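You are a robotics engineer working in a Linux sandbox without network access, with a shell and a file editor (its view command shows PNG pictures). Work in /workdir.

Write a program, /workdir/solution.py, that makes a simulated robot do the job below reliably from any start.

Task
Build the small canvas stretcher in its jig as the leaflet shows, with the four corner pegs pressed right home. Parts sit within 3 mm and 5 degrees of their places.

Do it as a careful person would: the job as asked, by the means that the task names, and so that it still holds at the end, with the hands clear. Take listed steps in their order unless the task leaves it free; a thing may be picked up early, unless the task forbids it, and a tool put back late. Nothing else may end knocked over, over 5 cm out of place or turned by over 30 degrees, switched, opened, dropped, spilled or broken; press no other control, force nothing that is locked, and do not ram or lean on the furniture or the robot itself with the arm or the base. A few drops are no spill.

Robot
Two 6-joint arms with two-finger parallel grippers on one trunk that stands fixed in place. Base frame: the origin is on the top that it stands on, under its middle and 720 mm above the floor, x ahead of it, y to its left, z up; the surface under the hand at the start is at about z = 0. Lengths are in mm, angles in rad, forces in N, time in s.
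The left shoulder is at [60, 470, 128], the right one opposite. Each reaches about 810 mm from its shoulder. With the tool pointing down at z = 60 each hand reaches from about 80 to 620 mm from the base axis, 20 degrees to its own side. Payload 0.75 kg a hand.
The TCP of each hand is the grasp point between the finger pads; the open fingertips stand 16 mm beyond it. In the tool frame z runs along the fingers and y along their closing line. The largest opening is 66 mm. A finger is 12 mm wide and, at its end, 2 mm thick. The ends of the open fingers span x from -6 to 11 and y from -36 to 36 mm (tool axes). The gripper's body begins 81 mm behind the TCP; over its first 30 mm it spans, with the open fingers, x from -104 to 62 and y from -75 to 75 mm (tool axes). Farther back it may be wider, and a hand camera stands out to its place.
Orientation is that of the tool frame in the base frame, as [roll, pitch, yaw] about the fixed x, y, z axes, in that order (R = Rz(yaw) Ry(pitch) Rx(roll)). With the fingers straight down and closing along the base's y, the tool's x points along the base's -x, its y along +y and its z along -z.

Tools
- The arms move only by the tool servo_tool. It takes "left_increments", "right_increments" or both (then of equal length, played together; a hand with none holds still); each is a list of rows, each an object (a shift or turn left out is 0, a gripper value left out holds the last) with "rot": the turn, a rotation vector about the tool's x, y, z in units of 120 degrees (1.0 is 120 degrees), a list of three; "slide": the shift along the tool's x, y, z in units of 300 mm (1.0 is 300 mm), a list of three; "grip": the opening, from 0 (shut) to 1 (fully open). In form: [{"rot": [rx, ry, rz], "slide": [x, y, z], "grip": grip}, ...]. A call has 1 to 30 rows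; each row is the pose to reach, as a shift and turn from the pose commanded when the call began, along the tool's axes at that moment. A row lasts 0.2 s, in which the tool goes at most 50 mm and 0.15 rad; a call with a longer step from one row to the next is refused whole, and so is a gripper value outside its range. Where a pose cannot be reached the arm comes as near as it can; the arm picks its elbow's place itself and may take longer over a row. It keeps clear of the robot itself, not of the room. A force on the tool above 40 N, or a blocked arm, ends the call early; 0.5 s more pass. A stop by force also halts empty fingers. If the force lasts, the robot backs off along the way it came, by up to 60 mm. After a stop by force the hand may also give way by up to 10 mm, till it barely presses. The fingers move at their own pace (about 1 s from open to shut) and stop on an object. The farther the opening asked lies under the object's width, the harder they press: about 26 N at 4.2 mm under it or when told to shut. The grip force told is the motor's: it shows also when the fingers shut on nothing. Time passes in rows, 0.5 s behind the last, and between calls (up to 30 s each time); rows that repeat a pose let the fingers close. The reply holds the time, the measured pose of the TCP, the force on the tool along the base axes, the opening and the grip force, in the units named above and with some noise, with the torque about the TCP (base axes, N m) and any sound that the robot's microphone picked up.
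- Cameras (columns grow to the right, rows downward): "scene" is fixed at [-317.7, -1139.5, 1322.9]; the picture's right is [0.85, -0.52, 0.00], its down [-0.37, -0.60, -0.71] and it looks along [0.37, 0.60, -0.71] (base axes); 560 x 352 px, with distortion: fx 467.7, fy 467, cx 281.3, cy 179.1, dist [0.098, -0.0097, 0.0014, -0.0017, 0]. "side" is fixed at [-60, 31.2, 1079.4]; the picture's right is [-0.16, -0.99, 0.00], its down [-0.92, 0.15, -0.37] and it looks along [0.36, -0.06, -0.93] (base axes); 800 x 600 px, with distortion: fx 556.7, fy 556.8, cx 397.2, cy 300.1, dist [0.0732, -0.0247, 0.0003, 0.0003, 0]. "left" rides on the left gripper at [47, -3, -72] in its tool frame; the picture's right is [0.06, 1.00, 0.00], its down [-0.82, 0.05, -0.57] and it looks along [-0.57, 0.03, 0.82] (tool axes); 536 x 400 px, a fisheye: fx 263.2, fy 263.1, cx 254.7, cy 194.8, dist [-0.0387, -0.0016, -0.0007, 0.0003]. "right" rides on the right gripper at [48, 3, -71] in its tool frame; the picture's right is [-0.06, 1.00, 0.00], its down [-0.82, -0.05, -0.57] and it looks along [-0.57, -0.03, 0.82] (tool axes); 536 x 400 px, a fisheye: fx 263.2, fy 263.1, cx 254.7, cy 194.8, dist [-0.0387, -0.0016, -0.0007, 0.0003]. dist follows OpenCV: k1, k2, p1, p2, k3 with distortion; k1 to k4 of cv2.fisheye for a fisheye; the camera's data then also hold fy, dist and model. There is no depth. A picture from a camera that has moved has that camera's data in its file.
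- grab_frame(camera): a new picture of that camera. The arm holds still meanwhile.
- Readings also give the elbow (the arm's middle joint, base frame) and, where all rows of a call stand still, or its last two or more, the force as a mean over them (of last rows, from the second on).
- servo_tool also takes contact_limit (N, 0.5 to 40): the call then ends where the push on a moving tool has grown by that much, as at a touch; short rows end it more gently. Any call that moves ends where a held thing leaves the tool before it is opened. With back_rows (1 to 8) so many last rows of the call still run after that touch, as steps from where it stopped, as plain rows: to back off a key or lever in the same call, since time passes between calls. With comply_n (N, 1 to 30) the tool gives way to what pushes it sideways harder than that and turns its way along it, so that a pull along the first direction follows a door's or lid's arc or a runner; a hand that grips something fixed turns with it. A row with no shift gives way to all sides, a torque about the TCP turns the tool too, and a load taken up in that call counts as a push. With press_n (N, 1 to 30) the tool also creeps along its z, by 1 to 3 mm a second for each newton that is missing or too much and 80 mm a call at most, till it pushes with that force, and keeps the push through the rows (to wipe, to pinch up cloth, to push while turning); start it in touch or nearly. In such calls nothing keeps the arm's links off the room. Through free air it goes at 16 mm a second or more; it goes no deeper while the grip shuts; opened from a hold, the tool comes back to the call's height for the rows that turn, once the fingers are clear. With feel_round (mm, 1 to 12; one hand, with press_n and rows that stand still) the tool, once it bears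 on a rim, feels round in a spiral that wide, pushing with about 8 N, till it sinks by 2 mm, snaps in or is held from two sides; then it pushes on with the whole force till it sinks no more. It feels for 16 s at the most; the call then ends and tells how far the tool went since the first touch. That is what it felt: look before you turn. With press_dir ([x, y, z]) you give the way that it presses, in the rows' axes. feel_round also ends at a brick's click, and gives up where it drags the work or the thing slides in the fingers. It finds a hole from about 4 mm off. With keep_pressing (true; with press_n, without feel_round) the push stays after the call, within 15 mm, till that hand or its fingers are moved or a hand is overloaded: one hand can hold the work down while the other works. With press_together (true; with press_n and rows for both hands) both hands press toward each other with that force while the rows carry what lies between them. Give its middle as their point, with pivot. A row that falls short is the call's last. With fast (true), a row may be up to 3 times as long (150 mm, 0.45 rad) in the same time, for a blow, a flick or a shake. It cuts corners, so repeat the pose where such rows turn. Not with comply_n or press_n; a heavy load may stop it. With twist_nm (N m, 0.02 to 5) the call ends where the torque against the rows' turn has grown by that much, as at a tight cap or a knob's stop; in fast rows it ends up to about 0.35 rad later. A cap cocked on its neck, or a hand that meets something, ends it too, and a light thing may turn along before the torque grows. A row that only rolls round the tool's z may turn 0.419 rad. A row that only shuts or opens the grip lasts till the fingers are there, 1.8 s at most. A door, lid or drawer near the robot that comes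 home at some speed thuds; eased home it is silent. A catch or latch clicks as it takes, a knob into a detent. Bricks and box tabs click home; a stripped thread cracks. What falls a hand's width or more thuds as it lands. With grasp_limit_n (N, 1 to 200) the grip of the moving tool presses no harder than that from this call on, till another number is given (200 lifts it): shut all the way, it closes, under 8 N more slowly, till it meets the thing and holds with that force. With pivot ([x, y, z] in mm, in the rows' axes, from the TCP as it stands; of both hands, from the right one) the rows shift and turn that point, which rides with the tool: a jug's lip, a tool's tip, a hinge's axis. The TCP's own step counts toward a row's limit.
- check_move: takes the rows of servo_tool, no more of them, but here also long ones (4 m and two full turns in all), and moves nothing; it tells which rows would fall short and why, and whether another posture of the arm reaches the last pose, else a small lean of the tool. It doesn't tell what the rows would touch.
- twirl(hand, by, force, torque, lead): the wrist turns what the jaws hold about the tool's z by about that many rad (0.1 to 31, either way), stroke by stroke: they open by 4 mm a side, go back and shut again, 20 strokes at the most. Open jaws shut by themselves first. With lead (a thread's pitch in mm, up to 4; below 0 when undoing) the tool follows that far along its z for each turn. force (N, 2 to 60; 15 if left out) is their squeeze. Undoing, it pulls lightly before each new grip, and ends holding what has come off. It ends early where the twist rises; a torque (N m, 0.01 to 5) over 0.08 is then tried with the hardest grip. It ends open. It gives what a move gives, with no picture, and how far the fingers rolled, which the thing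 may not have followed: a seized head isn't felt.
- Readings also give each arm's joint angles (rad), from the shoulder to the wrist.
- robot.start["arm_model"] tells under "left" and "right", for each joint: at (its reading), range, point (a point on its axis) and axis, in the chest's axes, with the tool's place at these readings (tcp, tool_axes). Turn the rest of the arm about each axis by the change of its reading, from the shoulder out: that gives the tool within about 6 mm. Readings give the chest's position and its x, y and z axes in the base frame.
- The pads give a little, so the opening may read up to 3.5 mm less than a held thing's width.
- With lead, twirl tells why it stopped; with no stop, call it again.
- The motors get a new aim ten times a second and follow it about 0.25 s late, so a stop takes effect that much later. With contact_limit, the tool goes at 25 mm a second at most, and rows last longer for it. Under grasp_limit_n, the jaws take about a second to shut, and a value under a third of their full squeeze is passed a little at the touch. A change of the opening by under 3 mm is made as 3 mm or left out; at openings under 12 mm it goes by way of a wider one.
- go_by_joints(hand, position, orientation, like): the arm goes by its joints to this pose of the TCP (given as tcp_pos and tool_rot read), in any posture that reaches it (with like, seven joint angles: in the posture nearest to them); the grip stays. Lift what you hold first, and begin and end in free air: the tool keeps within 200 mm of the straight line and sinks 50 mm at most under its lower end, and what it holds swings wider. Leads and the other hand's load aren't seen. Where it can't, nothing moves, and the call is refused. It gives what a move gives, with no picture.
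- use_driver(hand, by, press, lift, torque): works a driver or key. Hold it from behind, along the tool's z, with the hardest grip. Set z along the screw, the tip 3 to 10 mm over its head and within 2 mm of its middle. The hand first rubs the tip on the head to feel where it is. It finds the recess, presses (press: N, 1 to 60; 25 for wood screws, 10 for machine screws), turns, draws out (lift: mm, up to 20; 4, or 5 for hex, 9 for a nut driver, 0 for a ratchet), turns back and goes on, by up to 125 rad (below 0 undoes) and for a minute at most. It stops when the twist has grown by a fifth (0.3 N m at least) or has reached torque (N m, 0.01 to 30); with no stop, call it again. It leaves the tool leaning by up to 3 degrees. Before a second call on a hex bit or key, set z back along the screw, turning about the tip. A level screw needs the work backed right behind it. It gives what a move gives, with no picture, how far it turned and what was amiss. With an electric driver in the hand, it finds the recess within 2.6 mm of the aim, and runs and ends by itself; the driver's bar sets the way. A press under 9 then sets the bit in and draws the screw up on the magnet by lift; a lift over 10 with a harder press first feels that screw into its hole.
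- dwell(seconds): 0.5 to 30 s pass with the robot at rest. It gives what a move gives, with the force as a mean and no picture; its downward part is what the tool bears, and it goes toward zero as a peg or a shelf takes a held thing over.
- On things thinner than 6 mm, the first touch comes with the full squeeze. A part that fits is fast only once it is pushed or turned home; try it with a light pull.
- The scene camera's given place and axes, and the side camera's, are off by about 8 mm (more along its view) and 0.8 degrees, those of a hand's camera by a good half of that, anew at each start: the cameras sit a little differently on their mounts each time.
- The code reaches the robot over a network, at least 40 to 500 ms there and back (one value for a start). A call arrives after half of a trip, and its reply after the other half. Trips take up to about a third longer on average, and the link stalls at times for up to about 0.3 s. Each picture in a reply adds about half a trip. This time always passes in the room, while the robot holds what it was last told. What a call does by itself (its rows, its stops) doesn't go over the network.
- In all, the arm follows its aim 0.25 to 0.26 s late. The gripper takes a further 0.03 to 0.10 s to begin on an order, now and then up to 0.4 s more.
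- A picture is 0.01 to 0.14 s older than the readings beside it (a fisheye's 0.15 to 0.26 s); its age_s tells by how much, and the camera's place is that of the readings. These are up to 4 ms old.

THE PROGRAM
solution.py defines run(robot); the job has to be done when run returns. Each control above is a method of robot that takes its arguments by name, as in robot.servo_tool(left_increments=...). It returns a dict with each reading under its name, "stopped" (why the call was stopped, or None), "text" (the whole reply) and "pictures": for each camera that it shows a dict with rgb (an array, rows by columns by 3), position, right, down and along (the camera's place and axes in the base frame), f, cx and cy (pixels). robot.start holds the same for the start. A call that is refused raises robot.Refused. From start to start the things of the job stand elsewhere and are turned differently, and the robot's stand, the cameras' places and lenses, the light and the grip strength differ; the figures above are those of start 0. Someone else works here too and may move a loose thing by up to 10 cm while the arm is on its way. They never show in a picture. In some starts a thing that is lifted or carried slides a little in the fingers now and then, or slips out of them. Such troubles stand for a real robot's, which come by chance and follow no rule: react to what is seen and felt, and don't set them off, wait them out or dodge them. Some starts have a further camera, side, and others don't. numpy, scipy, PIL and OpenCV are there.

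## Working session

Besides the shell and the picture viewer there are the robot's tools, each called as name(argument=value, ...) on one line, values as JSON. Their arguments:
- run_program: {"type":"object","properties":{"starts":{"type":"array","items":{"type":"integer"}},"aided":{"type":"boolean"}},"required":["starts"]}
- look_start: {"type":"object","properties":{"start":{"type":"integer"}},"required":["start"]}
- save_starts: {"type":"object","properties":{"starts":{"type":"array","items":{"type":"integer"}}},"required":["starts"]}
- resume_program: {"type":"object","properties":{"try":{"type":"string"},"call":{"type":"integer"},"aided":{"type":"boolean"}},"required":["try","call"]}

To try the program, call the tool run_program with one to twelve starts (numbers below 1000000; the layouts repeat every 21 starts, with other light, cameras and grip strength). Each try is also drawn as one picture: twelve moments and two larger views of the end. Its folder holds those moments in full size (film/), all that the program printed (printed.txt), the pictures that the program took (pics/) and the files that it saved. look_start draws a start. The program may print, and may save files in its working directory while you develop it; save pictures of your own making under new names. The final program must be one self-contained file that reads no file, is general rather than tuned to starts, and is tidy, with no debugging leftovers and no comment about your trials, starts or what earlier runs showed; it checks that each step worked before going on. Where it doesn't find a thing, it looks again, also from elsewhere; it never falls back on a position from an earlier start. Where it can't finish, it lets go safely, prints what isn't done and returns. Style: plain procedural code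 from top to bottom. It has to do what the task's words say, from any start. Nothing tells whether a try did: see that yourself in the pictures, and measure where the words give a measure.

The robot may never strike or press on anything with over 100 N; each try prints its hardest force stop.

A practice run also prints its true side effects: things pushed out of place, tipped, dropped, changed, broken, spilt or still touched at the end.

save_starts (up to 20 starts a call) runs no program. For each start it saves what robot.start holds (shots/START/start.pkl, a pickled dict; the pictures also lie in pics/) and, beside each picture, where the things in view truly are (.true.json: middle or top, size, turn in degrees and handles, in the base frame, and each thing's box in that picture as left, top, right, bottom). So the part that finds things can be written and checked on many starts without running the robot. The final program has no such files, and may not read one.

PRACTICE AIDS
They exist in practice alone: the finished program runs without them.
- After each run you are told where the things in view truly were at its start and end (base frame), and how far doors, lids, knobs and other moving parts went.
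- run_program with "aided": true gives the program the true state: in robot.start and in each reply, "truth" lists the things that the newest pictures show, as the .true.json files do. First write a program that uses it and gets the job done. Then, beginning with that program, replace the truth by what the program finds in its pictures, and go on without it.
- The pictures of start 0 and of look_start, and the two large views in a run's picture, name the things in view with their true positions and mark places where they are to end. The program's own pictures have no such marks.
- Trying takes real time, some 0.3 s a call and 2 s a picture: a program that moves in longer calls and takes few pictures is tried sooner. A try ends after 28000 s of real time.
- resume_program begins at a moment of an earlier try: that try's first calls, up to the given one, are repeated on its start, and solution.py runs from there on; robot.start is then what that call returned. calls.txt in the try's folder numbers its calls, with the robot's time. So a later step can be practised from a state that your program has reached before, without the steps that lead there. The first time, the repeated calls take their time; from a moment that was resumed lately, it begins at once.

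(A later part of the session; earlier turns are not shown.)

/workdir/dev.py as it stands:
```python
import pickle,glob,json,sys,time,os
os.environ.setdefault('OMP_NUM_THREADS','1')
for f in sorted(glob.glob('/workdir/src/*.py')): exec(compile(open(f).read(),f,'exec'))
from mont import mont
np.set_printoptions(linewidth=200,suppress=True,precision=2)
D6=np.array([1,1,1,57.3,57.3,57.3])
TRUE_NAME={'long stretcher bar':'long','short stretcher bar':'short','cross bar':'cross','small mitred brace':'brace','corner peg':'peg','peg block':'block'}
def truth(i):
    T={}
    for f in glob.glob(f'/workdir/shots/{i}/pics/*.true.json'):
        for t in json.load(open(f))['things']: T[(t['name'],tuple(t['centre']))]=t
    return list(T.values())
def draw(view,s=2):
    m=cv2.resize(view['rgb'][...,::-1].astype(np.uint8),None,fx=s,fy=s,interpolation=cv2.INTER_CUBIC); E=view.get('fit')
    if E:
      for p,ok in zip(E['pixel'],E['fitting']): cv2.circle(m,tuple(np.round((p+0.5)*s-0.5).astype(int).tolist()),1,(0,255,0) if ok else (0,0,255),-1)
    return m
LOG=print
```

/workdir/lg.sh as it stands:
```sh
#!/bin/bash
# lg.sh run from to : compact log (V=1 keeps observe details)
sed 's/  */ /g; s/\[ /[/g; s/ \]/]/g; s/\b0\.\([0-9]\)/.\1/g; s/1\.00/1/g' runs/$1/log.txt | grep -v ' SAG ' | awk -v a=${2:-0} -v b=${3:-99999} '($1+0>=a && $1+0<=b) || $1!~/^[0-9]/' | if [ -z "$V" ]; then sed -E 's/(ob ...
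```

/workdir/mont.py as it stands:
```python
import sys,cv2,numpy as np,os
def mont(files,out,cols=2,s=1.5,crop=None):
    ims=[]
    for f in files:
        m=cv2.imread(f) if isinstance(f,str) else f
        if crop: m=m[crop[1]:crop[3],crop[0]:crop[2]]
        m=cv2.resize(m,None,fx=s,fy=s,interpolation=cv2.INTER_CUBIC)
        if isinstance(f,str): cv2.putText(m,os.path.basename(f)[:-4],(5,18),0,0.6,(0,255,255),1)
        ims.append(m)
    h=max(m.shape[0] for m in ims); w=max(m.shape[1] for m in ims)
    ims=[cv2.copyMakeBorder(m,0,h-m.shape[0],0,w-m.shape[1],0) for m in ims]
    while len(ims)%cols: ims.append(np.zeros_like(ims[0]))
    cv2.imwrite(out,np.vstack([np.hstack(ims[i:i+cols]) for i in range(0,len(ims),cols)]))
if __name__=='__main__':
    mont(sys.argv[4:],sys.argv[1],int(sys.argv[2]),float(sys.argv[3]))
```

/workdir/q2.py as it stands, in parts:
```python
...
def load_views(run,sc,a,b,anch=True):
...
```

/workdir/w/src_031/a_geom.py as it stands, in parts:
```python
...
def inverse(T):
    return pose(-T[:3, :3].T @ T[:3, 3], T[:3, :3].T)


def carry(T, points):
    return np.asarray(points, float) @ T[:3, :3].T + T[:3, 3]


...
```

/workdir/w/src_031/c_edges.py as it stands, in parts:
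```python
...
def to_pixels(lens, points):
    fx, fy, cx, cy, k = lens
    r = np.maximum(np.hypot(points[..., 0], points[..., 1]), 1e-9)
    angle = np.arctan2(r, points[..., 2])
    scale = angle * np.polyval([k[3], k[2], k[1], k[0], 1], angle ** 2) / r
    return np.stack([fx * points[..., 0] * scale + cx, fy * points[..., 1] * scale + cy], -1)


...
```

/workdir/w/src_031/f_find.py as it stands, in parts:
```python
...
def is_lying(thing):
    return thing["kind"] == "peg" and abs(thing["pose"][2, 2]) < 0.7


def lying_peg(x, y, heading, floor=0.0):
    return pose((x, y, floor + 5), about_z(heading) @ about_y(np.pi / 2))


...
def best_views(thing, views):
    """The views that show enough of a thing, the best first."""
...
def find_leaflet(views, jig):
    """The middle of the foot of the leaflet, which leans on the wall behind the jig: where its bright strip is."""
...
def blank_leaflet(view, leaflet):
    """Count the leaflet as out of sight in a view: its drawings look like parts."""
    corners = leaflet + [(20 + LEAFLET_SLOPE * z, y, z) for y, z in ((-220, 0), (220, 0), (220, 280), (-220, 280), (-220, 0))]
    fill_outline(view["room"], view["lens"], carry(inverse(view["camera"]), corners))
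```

View /workdir/w/m.png

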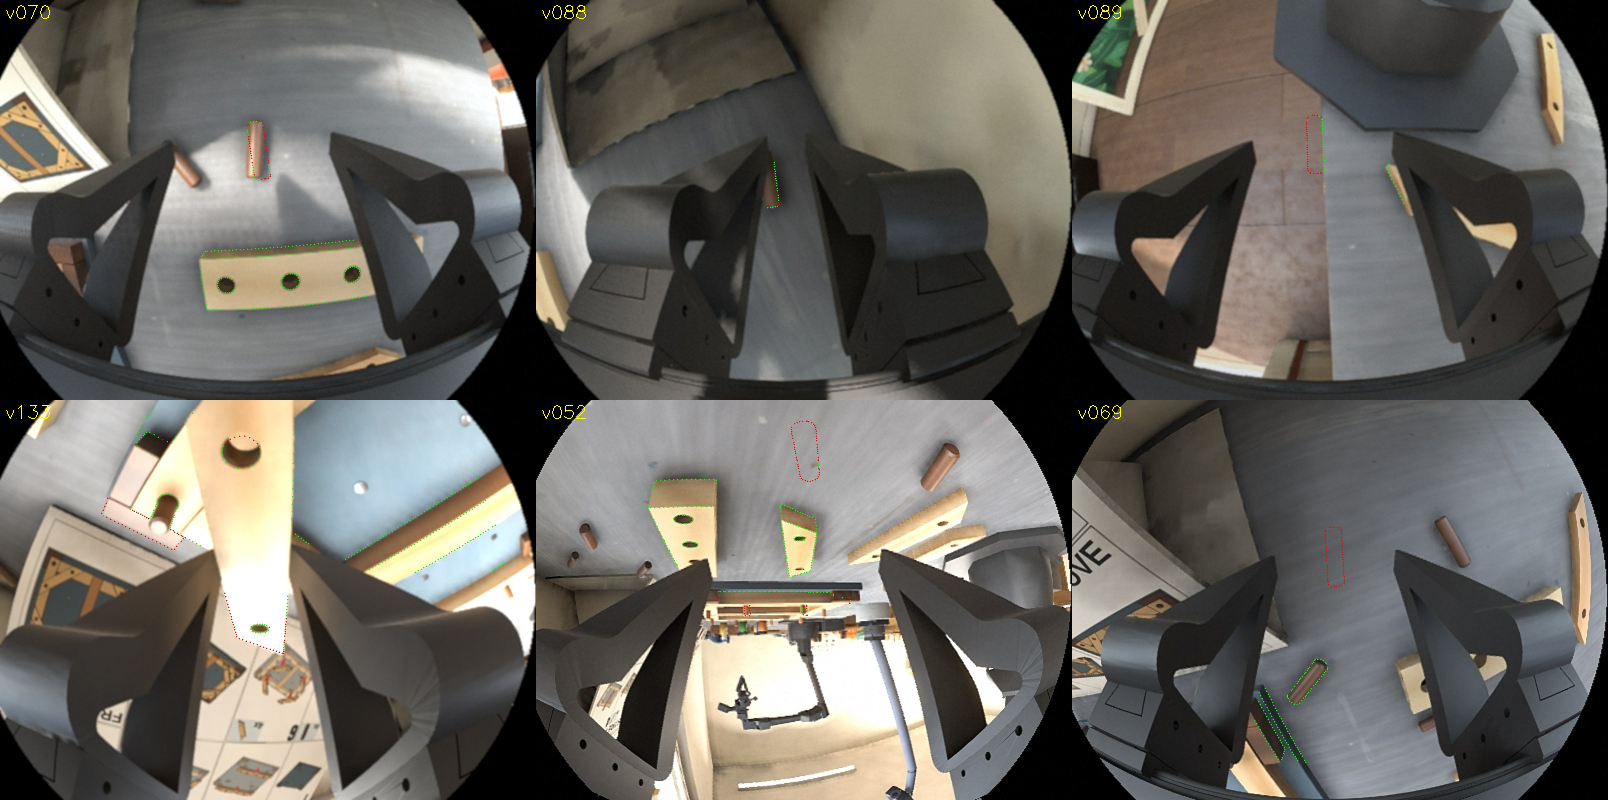

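```bash
cd /workdir; V=1 W=150 ./lg.sh 031_start44 0 1200 | grep -E "^[0-9]+ [0-9]+ (peg |stock|found)" | awk '{k=$1; if(k!=p){printf "\n%s: ",k; p=k; n=0}; if($3=="peg"){n++; if(n<=7) printf "%s%s%s%s %s| ",$4,$5,$6,$7,$8} else printf "%s", "=>" $NF}' | cut -c1-260; echo; V=1 W=200 ./lg.sh 031_start44 875 890 | grep -E "observe|near|closed|at grasp"; sed -n 1,155p src/c_edges.py
```

```text
74: 1[378.-328.5.] .91| .89[633.-291.5.] .42| .68[240.525.5.] .62| .63[323.526.5.] .48| .58[513.-315.5.] .33| .55[512.-260.5.] .40| .52[255.532.5.] .32| =>(
106: .86[635.-291.5.] .58| .74[509.-310.5.] .74| .68[229.156.35.] .33| .66[322.528.5.] .36| .66[238.524.5.] .53| .62[234.-169.35.] .60| .58[511.-256.5.] .38| =>5.]))]
140: .72[323.527.5.] .31| .64[618.178.5.] 0| .52[521.-308.5.] .25| .51[582.-208.5.] 0| .49[664.190.5.] 0| .48[-46.-7.5.] .29| .44[560.-219.5.] .12| =>[]
460: .75[509.-309.18.] .12| .86[506.-261.5.] .77| .69[510.-312.5.] .54| .62[327.523.5.] .43| .55[256.525.5.] .30| .52[431.126.35.] .47| .47[247.536.5.] .37| =>5.]))]
586: .75[634.-291.18.] .14| .59[235.534.5.] .39| .58[435.-84.35.] .24| .57[633.-291.5.] .65| .54[319.536.5.] .31| .48[511.-310.5.] .45| .47[330.528.5.] .31| =>[]
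628: .75[636.-293.18.] .15| .85[634.-290.5.] .49| .55[326.529.5.] .26| .55[438.-90.35.] .31| .52[258.526.5.] .28| .47[560.-214.5.] .17| .45[510.-311.5.] .72| =>[]
666: .75[637.-292.18.] .20| .61[635.-288.5.] .54| .56[511.-311.5.] .60| .56[233.536.5.] .44| .55[436.-92.35.] .21| .55[319.534.5.] .30| .53[333.526.5.] .16| =>[]
704: .75[634.-290.18.] .17| .61[634.-290.5.] .56| .59[261.530.5.] .26| .58[237.533.5.] .37| .55[511.-306.5.] .48| .46[330.526.5.] .30| .41[322.539.5.] .41| =>[]
742: .75[636.-291.18.] .17| .53[508.-310.5.] .55| .53[635.-292.5.] .71| .51[-44.16.5.] 0| .51[224.130.35.] .48| .47[432.-150.35.] .18| .46[390.436.5.] .37| =>[]
780: .75[634.-291.18.] .19| .73[494.-4.5.] 0| .65[317.529.5.] .37| .64[256.525.5.] .28| .63[166.-546.5.] .76| .61[237.528.5.] .35| .55[633.-292.5.] .73| =>5.]))]
831: .75[166.-546.18.] 0| .61[509.-309.5.] .58| .60[636.-295.5.] .38| .58[142.-338.17.] .27| .58[331.528.5.] .43| .50[321.536.5.] .37| .47[235.535.5.] .31| =>[]
875: .75[165.-547.18.] .07| .73[636.-291.5.] .57| .65[238.-112.35.] .85| .61[510.-310.5.] .70| .56[607.197.5.] .38| .52[668.-222.5.] 0| .49[632.196.5.] 0| =>35.]))]
933: .75[167.-547.18.] .06| .67[510.-310.5.] .76| =>5.]))]
984: =>[]
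1036: =>[]
1088: =>[]
1139: .75[242.-108.40.] 0| .78[635.-291.5.] .79| =>5.]))]

881 1733 observe peg pe:41/.68/.53 ji:265/.88/.94 lo:124/.98/.86 cr:137/.96/1 sh:233/.87/.88 cam [-.48 -1.12 -.38 .08 .41 .28] thing [0. -1.48 2.6 .63 0. -0.] #90
884 1740 observe peg pe:48/.62/.50 ji:188/.93/.95 lo:53/1/1 lo:21/.71/1 cr:46/.93/1 sh:279/.97/.91 cam [-.85 -1.4 -.42 .1 .4 .23] thing [0. -.12 -2.53 .06 -0. -0.] #91
884 1740 near [.39 2.85 24.96]
885 1743 at grasp [-.93 .43 1.83] [-2.1 -5. -.8]
887 1746 closed [-2.51 1.04 -2.67] [-.4 -1.2 1.] .00


# ---------------------------------------------------------------- pictures

def to_pixels(lens, points):
    fx, fy, cx, cy, k = lens
    r = np.maximum(np.hypot(points[..., 0], points[..., 1]), 1e-9)
    angle = np.arctan2(r, points[..., 2])
    scale = angle * np.polyval([k[3], k[2], k[1], k[0], 1], angle ** 2) / r
    return np.stack([fx * points[..., 0] * scale + cx, fy * points[..., 1] * scale + cy], -1)


def to_rays(lens, pixels):
    fx, fy, cx, cy, k = lens
    x, y = (pixels[..., 0] - cx) / fx, (pixels[..., 1] - cy) / fy
    angle = r = np.maximum(np.hypot(x, y), 1e-9)
    for _ in range(5):
        angle = r / np.polyval([k[3], k[2], k[1], k[0], 1], angle ** 2)
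    return np.stack([x / r * np.sin(angle), y / r * np.sin(angle), np.cos(angle)], -1)


def sample(image, pixels):
    """The image at these pixels (rows by columns by 2)."""
    return cv2.remap(image, pixels.astype(np.float32), None, cv2.INTER_LINEAR, borderMode=cv2.BORDER_REPLICATE)


def make_view(picture):
    """A hand camera's picture: shade and hue, and behind them brightness and red less blue in linear light."""
    rgb = np.asarray(picture["rgb"], np.float32)
    lens = (picture["f"], picture["fy"], picture["cx"], picture["cy"], list(picture["dist"]))
    light = cv2.GaussianBlur((rgb / 255) ** 2.2, (0, 0), 0.7)
    red, bright, blue = light[..., 0], light @ np.float32([0.3, 0.55, 0.15]), light[..., 2]
    shade, hue = np.log(bright + 0.01), np.log((red + 0.01) / (blue + 0.01))
    return dict(rgb=rgb, lens=lens, shade=shade, hue=hue, tint=np.dstack([shade, hue, bright, red - blue]))


def finger_outline(opening, side):
    """A finger's outline as its hand's camera sees it (tool axes): from the knuckle over the tip to the root."""
    return (np.array([(14.55, 17.6, -20), (7.43, 1.9, 16), (7.43, 0, 16), (-2.43, 0, 16), (-11.15, 2.4, -8),
                      (-21.1, 5.15, -35), (-32, 8.2, -65)]) + (0, opening / 2, 0)) * (1, side, 1)


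def fill_outline(image, lens, corners):
    """Blank the image within an outline that is given in the camera's axes."""
    line = np.concatenate([np.linspace(a, b, 24) for a, b in zip(corners, corners[1:])])
    cv2.fillPoly(image, [np.int32(np.round(to_pixels(lens, line)))], 0)


def mark_room(view, mount, opening):
    """For each pixel, how far it is from the gripper and from the rim of the lens."""
    rows, columns = view["rgb"].shape[:2]
    free = np.zeros((rows, columns), np.uint8)
    cv2.circle(free, np.int32(view["lens"][2:4]), int(0.98 * view["lens"][0]), 1, -1)
    free[[0, -1]] = free[:, [0, -1]] = 0
    outlines = [np.array([(-17, -150, -60), (-17, 0, -60), (-17, 150, -60), (-17, 150, -120), (-17, -150, -120)])]
    for side in (-1, 1):
        line = finger_outline(opening, side)
        outlines.append(np.r_[line[:1] + [(0, 150 * side, 0), (0, 12 * side, 0)], line, line[-1:] + (0, 150 * side, 0)])
    for line in outlines:
        fill_outline(free, view["lens"], carry(inverse(mount), line))
    view["room"] = cv2.distanceTransform(free, cv2.DIST_L2, 3)


def cast(rays, bodies):
    """What camera rays meet first among bodies (shape, pose in the camera): depth, body, face, paint, sideways."""
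    depth = np.full(len(rays), 1e5)
    body, face = np.full(len(rays), -1), np.zeros(len(rays))
    paint, sideways = np.full(len(rays), TABLE), np.zeros(len(rays), int)
    for number, (shape, T) in enumerate(bodies):
        eye, ways = -T[:3, :3].T @ T[:3, 3], rays @ T[:3, :3]
        for normals, offsets, faces, colour, middle, radius in shape["solids"]:
            gap = np.linalg.norm(middle - eye)
            near = np.flatnonzero(ways @ (middle - eye) > (np.sqrt(gap ** 2 - radius ** 2) if gap > radius else -gap))
            if not len(near):
                continue
            slope = ways[near] @ normals.T + 1e-12
            reach = (offsets - normals @ eye) / slope
            entries = np.where(slope < 0, reach, -1e9)
            side, entry = entries.argmax(1), entries.max(1)
            met = (entry > 0) & (entry < np.where(slope > 0, reach, 1e9).min(1)) & (entry < depth[near] - 1e-6)
            near, side = near[met], side[met]
            depth[near], body[near], face[near], paint[near] = entry[met], number, faces[side], colour
            sideways[near] = np.abs(normals[side, 2]) < 0.8
        mine = np.flatnonzero(body == number)
        spots = eye + ways[mine] * depth[mine, None]
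        for x, y, r, z in shape["bores"]:
            inside = mine[(np.hypot(spots[:, 0] - x, spots[:, 1] - y) < r) & (np.abs(spots[:, 2] - z) < 0.01)]
            face[inside], paint[inside] = 0.5, BORE
    return depth, body, face, paint, sideways


def edge_points(shape, T):
    """The shape's edges, with the flanks of its rods as the camera sees them."""
    points, tangents = [shape["points"]], [shape["tangents"]]
    eye = inverse(T)[:3, 3]
    for x, y, r, z0, z1, _ in shape["rods"]:
        gap = np.hypot(eye[0] - x, eye[1] - y)
        heights = np.arange(z0 + 0.75, z1, 1.5)
        for sign in (-1, 1) if gap > 1.5 * r else ():
            angle = np.arctan2(eye[1] - y, eye[0] - x) + sign * np.arccos(r / gap)
            points.append(np.outer(heights, UP) + (x + r * np.cos(angle), y + r * np.sin(angle), 0))
            tangents.append(np.tile(UP, (len(heights), 1)))
    return np.concatenate(points), np.concatenate(tangents)


def clear_edges(view, bodies, wanted, clear=3.0):
    """Points on the wanted bodies' edges that lie in plain sight, with the step in tint to expect across each."""
    lens, found = view["lens"], []
    for number in wanted:
        shape, T = bodies[number]
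        points, tangents = edge_points(shape, T)
        seen = carry(T, points)
        pixels = to_pixels(lens, seen)
        along = to_pixels(lens, seen + tangents @ T[:3, :3].T) - pixels
        keep = (sample(view["room"], pixels[None])[0] > 4.5) & (seen[:, 2] > 5) & (np.linalg.norm(along, axis=1) > 0.15)
        found.append(np.c_[np.full(len(points), number), points, pixels, unit(along) @ [[0, 1], [-1, 0]],
                           np.linalg.norm(seen, axis=1), np.abs(tangents[:, np.ptp(points, axis=0).argmax()])][keep])
    found = np.concatenate(found)
    pixels, across = found[:, 4:6], found[:, 6:8]
    probes = pixels + across * np.array([-clear, -0.4, 0.4, clear])[:, None, None]
    depth, body, face, paint, sideways = (a.reshape(4, -1) for a in cast(to_rays(lens, probes).reshape(-1, 3), bodies))
    same = (body[1:] == body[:-1]) & (face[1:] == face[:-1])
    own = (body[1:3] == found[:, 0]) & (np.abs(depth[1:3] - found[:, 8]) < 3 + 0.015 * found[:, 8])
    contrast = TINT[paint[2], sideways[2]] - TINT[paint[1], sideways[1]]
    dark = np.isin(paint, (PEG, BORE))
    plain = same | (dark[1:] & dark[:-1])
    keep = np.flatnonzero(plain[0] & ~same[1] & plain[2] & own.any(0) & (np.abs(contrast).max(1) > 0.3))
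    cells = np.c_[found[keep, 0], np.floor(pixels[keep] / 2.5)]
    keep = keep[np.unique(cells, axis=0, return_index=True)[1]]
    return dict(body=found[keep, 0].astype(int), point=found[keep, 1:4], pixel=pixels[keep], across=across[keep],
                contrast=contrast[keep], crease=(paint[1] == paint[2])[keep], crosswise=found[keep, 9] < 0.8)


def edge_peaks(view, pixels, across, contrast, reach):
    """The three best steps across each edge point: how far off (pixels), and how strong in the way expected."""
    offsets = np.arange(-2 * np.ceil(reach) - 4, 2 * np.ceil(reach) + 5) / 2
    line = pixels[:, None] + across[:, None] * offsets[:, None]
    aside = (across @ [[0, -1], [1, 0]])[:, None]
    profile = sum(sample(view["tint"], line + k * aside) for k in (-1, 0, 1)) / 3
    steep = np.linalg.norm(profile[:, 3:-1, 2:] - profile[:, 1:-3, 2:], axis=2)
    before, peak, after = steep[:, :-2], steep[:, 1:-1], steep[:, 2:]
    where = offsets[3:-3] + 0.25 * (before - after) / np.minimum(before - 2 * peak + after, -1e-6)
    rise = ((profile[:, 6:, :2] - profile[:, :-6, :2]) * (1, 1.5) * unit(contrast)[:, None]).sum(2)
    strength = np.where((peak > before) & (peak >= after) & (np.abs(where) <= reach), np.maximum(rise, 0), 0)
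    best = np.argsort(-strength, axis=1)[:, :3]
    return np.take_along_axis(where, best, 1), np.take_along_axis(strength, best, 1)


def edge_slopes(lens, T, points, across):
    """Pixels of a body's points, and how they move across their edges with a small step of that body."""
    seen = carry(T, points)
    pixels = to_pixels(lens, seen)
    push = np.stack([((to_pixels(lens, seen + 0.01 * axis) - pixels) * across).sum(1) / 0.01
                     for axis in T[:3, :3].T], 1)
    return pixels, np.c_[push, np.cross(points, push)]
```

```bash
cd /workdir; cat q4.py; ls runs | tail -45 | tr '\n' ' '; ls runs/031_start44 | grep -v '^v' | tr '\n' ' '; head -c 600 runs/031_start44/printed.txt
```

```text
from q2 import *
import dev
# set-up views of whole runs: find pegs again and compare with what the run found
for run in sys.argv[1:]:
    f=min(glob.glob(f'runs/{run}/s*.pkl'),key=lambda f:int(os.path.basename(f)[1:-4])); n,sc=pickle.load(open(f,'rb'))
    V=load_views(run,sc,3,76,False); V=[v for v in V if v['camera'][2,3]>250]
    known=[t for t in sc['things'] if not is_lying(t)]; old=[t['pose'][:2,3] for t in sc['things'] if is_lying(t)]
    lf=find_leaflet(V,known[0]['pose'])
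    for v in V: blank_leaflet(v,lf)
    heights=height_map(known)
    shade, hue = table_map(V, known[0]["pose"], 6, known).transpose(2, 0, 1)
    walnut = np.clip(np.minimum(hue / 0.27, (0.75 - shade) / 0.5), 0, 1)
    walnut[cv2.dilate(np.uint8(np.abs(heights) < 3), np.ones((13, 13))) == 0] = 0
    M=match_pattern(walnut,'peg',8)
    print(run,len(V),len(old),' '.join('%s%.2f'%('*' if min([np.hypot(*(o-m[1:3])) for o in old]+[99])<8 else '',m[0]) for m in M),lf)
017_start4 018_start4 019_start4 020_start4 021_start0 021_start1 021_start3 021_start6 021_start7 021_start9 022_start9 023_start1 024_start9 025_start1 025_start20 025_start24 025_start6 026_start21 026_start23 026_start25 026_start26 026_start28 026_start29 026_start30 026_start31 026_start32 026_start33 026_start34 026_start35 027_start28 028_start21 029_start21 030_start21 031_start22 031_start27 031_start36 031_start37 031_start38 031_start39 031_start40 031_start41 031_start42 031_start43 031_start44 031_start45 calls.txt film film.png log.txt pics printed.txt s1036.pkl s1049.pkl s1088.pkl s1094.pkl s1139.pkl s1172.pkl s1218.pkl s1251.pkl s1294.pkl s1335.pkl s1375.pkl s140.pkl s1413.pkl s1446.pkl s1482.pkl s178.pkl s211.pkl s246.pkl s284.pkl s328.pkl s363.pkl s406.pkl s415.pkl s460.pkl s494.pkl s539.pkl s547.pkl s586.pkl s628.pkl s666.pkl s704.pkl s742.pkl s780.pkl s786.pkl s831.pkl s875.pkl s887.pkl s933.pkl s947.pkl s984.pkl s997.pkl solution.py Setback: a corner peg is not where it was
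Setback: a corner peg is not where it was
Setback: a corner peg was not found
Setback: a corner peg was not found
Setback: a corner peg was not found
Setback: a corner peg was not found
Setback: a corner peg was not found
Setback: a corner peg is not where it was
Setback: a corner peg was not found
Setback: the part is not in the fingers
Setback: the part is not in the fingers
Setback: the part is not in the fingers
Setback: the part is not in the fingers
Setback: a corner peg is not where it was
The stretcher is built.
```

```bash
cd /workdir; cat > p1.py <<'E'
from q2 import *
import dev
dev.LOG=lambda *a,view=None:0
RUNS=sorted(os.path.basename(r) for r in glob.glob('runs/02[56]_*')+glob.glob('runs/031_*'))
def true_pegs(run,jig):
    i=int(run.split('start')[1])%21; T=truth(i)
    j=[t for t in T if 'jig' in t['name']]
    y0=-50*round(-jig[1,3]/50); x0=278 if i==9 else 328
    return [(carry(jig,np.array(t['centre'])-(x0,y0,0)),t) for t in T if t['name']=='corner peg']
def setup(run):
    f=min(glob.glob(f'runs/{run}/s*.pkl'),key=lambda f:int(os.path.basename(f)[1:-4])); n,sc=pickle.load(open(f,'rb'))
    V=load_views(run,sc,3,76,False); V=[v for v in V if v['camera'][2,3]>250]
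    known=[t for t in sc['things'] if not is_lying(t)]
    lf=find_leaflet(V,known[0]['pose']); sc['leaflet']=lf
    for v in V: blank_leaflet(v,lf)
    return sc,V,known
if __name__=='__main__':
    ims=[]
    for run in sys.argv[1:]:
        sc,V,known=setup(run); P=true_pegs(run,known[0]['pose'])
        for p,t in P:
            if p[2]>10: continue
            for v in best_views(dict(kind='peg',pose=lying_peg(p[0],p[1],0)),V)[:2]:
                u=to_pixels(v['lens'],carry(inverse(v['camera']),p)); c=cv2.getRectSubPix(v['rgb'][...,::-1].astype(np.uint8),(50,50),tuple(map(float,u)))
                ims.append(cv2.resize(c,None,fx=3.6,fy=3.6,interpolation=cv2.INTER_CUBIC))
    while len(ims)%8: ims.append(ims[-1]*0)
    cv2.imwrite('w/m.png',np.vstack([np.hstack(ims[k:k+8]) for k in range(0,len(ims),8)]))
E
python3 p1.py 031_start44 031_start36 031_start22 026_start28 031_start40
```

```text
(no output)
```

View /workdir/w/m.png

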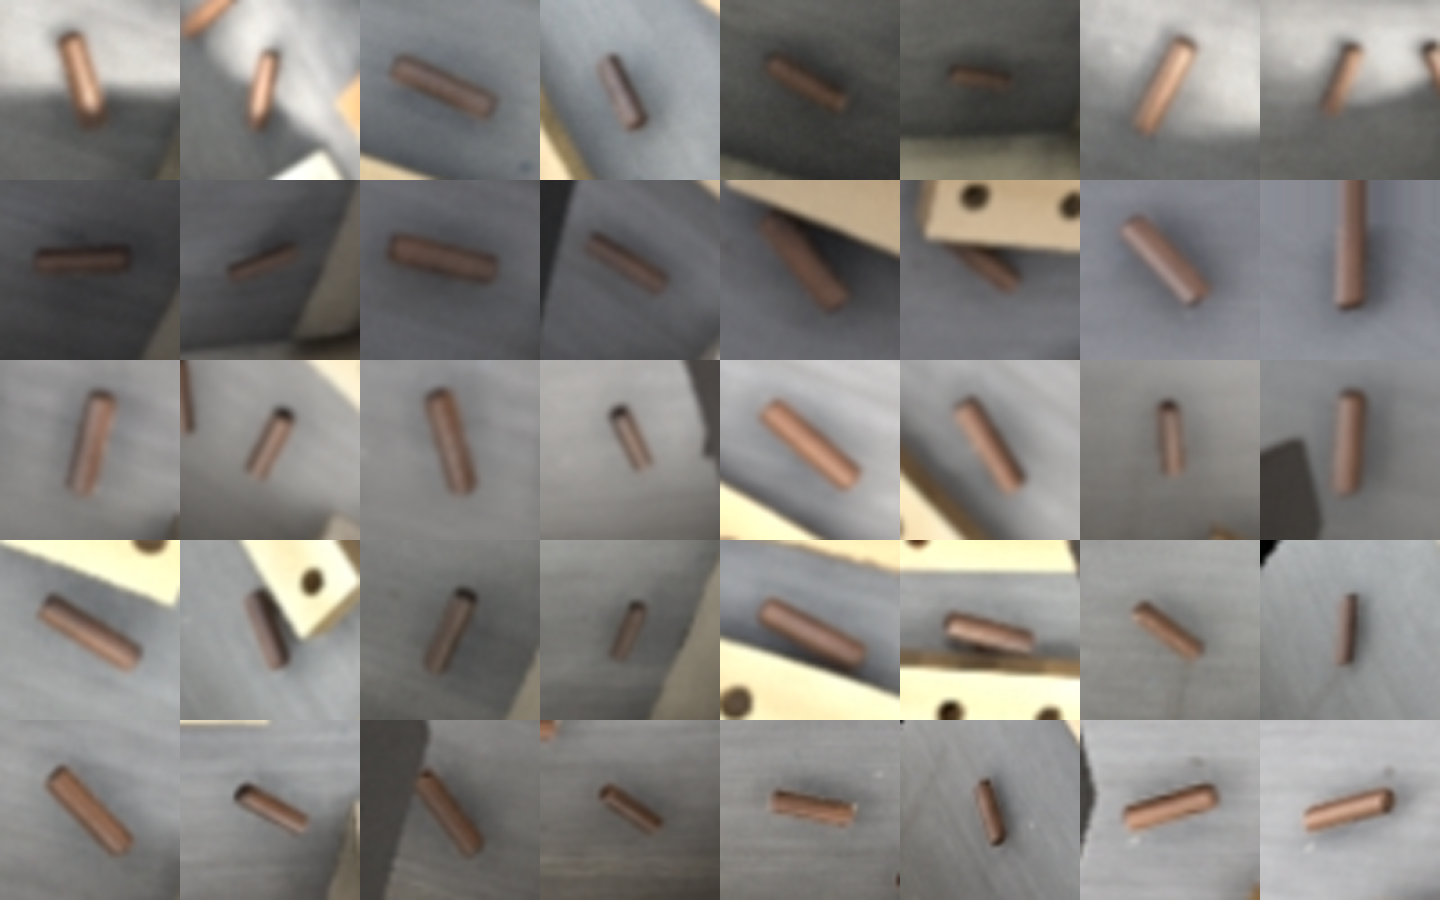

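```bash
cd /workdir; cat > p2.py <<'E'
from p1 import *
def red_of(rgb):
    L=np.log(cv2.GaussianBlur((np.float32(rgb)/255)**2.2,(0,0),0.7)+0.01); return L@np.float32([1,-1.5,0.5])
ims=[]
for run,calls in (('031_start44',(415,547,881)),('026_start28',(380,383,400)),('031_start22',(626,300,500))):
    cs=[int(l.split()[0]) for l in open(f'runs/{run}/calls.txt') if 'grab_frame' in l]
    fs=[f for f in sorted(glob.glob(f'runs/{run}/pics/*.png'),key=lambda f:int(os.path.basename(f).split('_')[0])) if '/000_' not in f]
    for c in calls:
        f=fs[np.abs(np.array(cs)-c).argmin()]; rgb=np.array(Image.open(f).convert('RGB')); r=red_of(rgb)
        ims+=[rgb[...,::-1],cv2.applyColorMap(np.uint8(np.clip((r+0.2)*255/0.8,0,255)),cv2.COLORMAP_JET)]
ims=[cv2.resize(m,None,fx=.55,fy=.55,interpolation=cv2.INTER_AREA) for m in ims]
cv2.imwrite('w/m.png',np.vstack([np.hstack(ims[k:k+6]) for k in range(0,len(ims),6)]))
E
python3 p2.py
```

```text
(no output)
```

View /workdir/w/m.png

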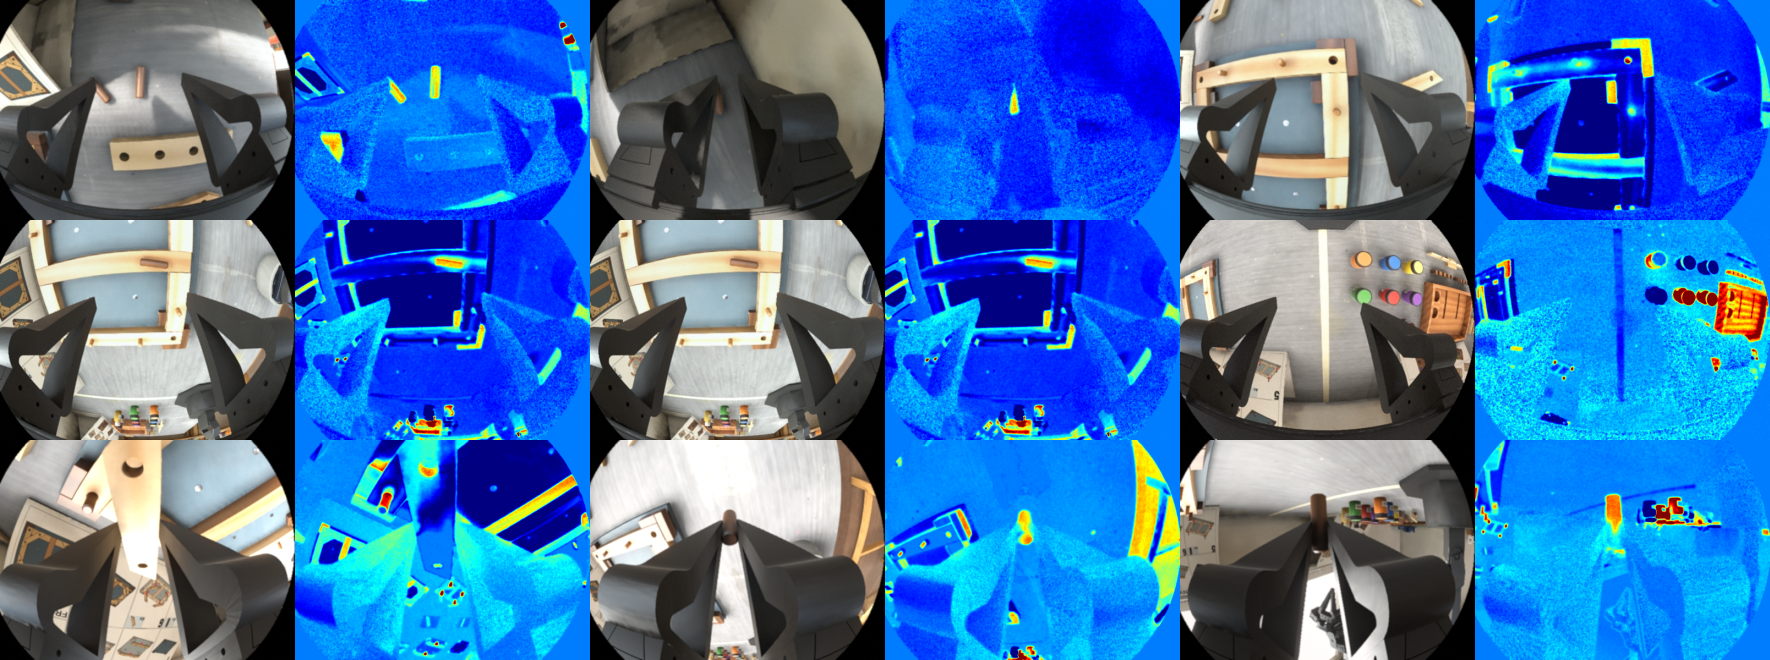

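```bash
cd /workdir; sed -n 110,176p src/e_fit.py
```

```text
                  np.r_[fitting[(body == n) & edges["crosswise"]], 1, 1].mean()) for n in spreads}
    return (state[0], [state[0] @ in_camera(n) for n in range(len(things))], shares,
            slopes[marks, :6].T @ (slopes[marks, :6] * weight[marks, None]))


def note_sight(arm, view, camera, jig, weight):
    """Keep what a picture of the jig says about the arm's joints."""
    spread = np.linalg.inv(weight + np.diag([1e-3] * 3 + [10] * 3)) + camera_spread(arm, view["read"], np.zeros((6, 6)))
    arm["sights"].append((view["read"], inverse(jig) @ camera, np.linalg.cholesky(np.linalg.inv(spread)).T))


def calibrate(arms, jig):
    """The joints' errors and the jig's pose that best explain all sights of it."""
    def misses(x):
        found = [x[3:] / np.tile(JOINT_ERROR, len(arms))]
        for arm, offset in zip(arms, x[3:].reshape(-1, 6)):
            found += [scale @ step_of(inverse(flat(x[0], x[1], 0, x[2]) @ camera)
                                      @ tool_pose(arm["hand"], read + offset) @ arm["mount"])
                      for read, camera, scale in arm["sights"]]
        return np.concatenate(found)

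    start = np.concatenate([[jig[0, 3], jig[1, 3], yaw_of(jig)]] + [arm["offset"] for arm in arms])
    fit = least_squares(misses, start, loss="soft_l1", f_scale=2, x_scale=np.r_[1, 1, np.full(len(start) - 2, 0.003)], ftol=1e-4)
    slopes = fit.jac[:, 3:]
    doubt = np.linalg.inv(slopes.T @ slopes)
    for number, arm in enumerate(arms):
        own = slice(6 * number, 6 * number + 6)
        arm.update(offset=fit.x[3:][own], doubt=doubt[own, own], local=np.zeros(6))
    return flat(fit.x[0], fit.x[1], 0, fit.x[2])


def seen_from_above(view, camera, channel, grid):
    """A channel of the picture at a grid of places, and where these are in plain sight."""
    pixels = to_pixels(view["lens"], carry(inverse(camera), grid))
    return sample(view[channel], pixels), sample(view["room"], pixels) > 2


def place_grid(middle, half, cell, z):
    steps = np.arange(-half, half + cell / 2, cell)
    x, y = np.meshgrid(middle[0] + steps, middle[1] + steps, indexing="ij")
    return np.stack([x, y, np.full(x.shape, float(z))], -1)


def search_jig(view, camera):
    """The jig's pose and the camera's, from the cold plate and its warm blocks; the camera may be off by degrees."""
    spots, patterns = place_grid((0, 0), 216, 4, 0), []
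    for yaw in np.arange(-15, 16, 3) * DEG:
        x, y = np.abs(spots @ about_z(yaw))[..., :2].transpose(2, 0, 1)
        blocks = ((x > 86) & (y > 116) & ((x > 120) | (y > 150))) | ((x > 77) & (x < 90) & (y > 85) & (y < 112))
        plate, near = (x < 137.5) & (y < 167.5), (x < 160) & (y < 190)
        pattern = np.where(plate, np.where(blocks & (x < 134) & (y < 164), 3, -0.3 - 0.7 * ((x > 115) | (y > 145))), near)
        patterns.append((yaw, np.float32(pattern - pattern[near].mean() * near)))
    grid, guesses = place_grid((320, 0), 420, 4, 14), []
    for tilt in [(a * DEG, b * DEG, 0) for a in range(-9, 10, 3) for b in range(-9, 10, 3) if a * a + b * b < 100]:
        tilted = pose(camera[:3, 3], turn(tilt) @ camera[:3, :3])
        hue, clear = seen_from_above(view, tilted, "hue", grid)
        hue = np.float32(np.clip(hue - np.percentile(hue[clear], 8) - 0.3, -0.2, 0.2) * clear)
        for yaw, pattern in patterns:
            score = cv2.matchTemplate(hue, pattern, cv2.TM_CCORR)
            i, j = np.unravel_index(score.argmax(), score.shape)
            guesses.append((score[i, j], flat(*grid[i + 54, j + 54, :2], 0, yaw), tilted))
    spread = np.diag([15, 15, 15, 0.05, 0.05, 0.05]) ** 2
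    for _, jig, tilted in sorted(guesses, key=lambda guess: -guess[0])[:6]:
        fitted, _, shares, weight = fit_view(view, tilted, spread, [dict(kind="jig", pose=jig)], {0: None}, (12, 12, 8, 5, 3, 2))
        if shares[0][0] > 150 and shares[0][1] > 0.72:
            return jig, fitted, weight
    return None
```

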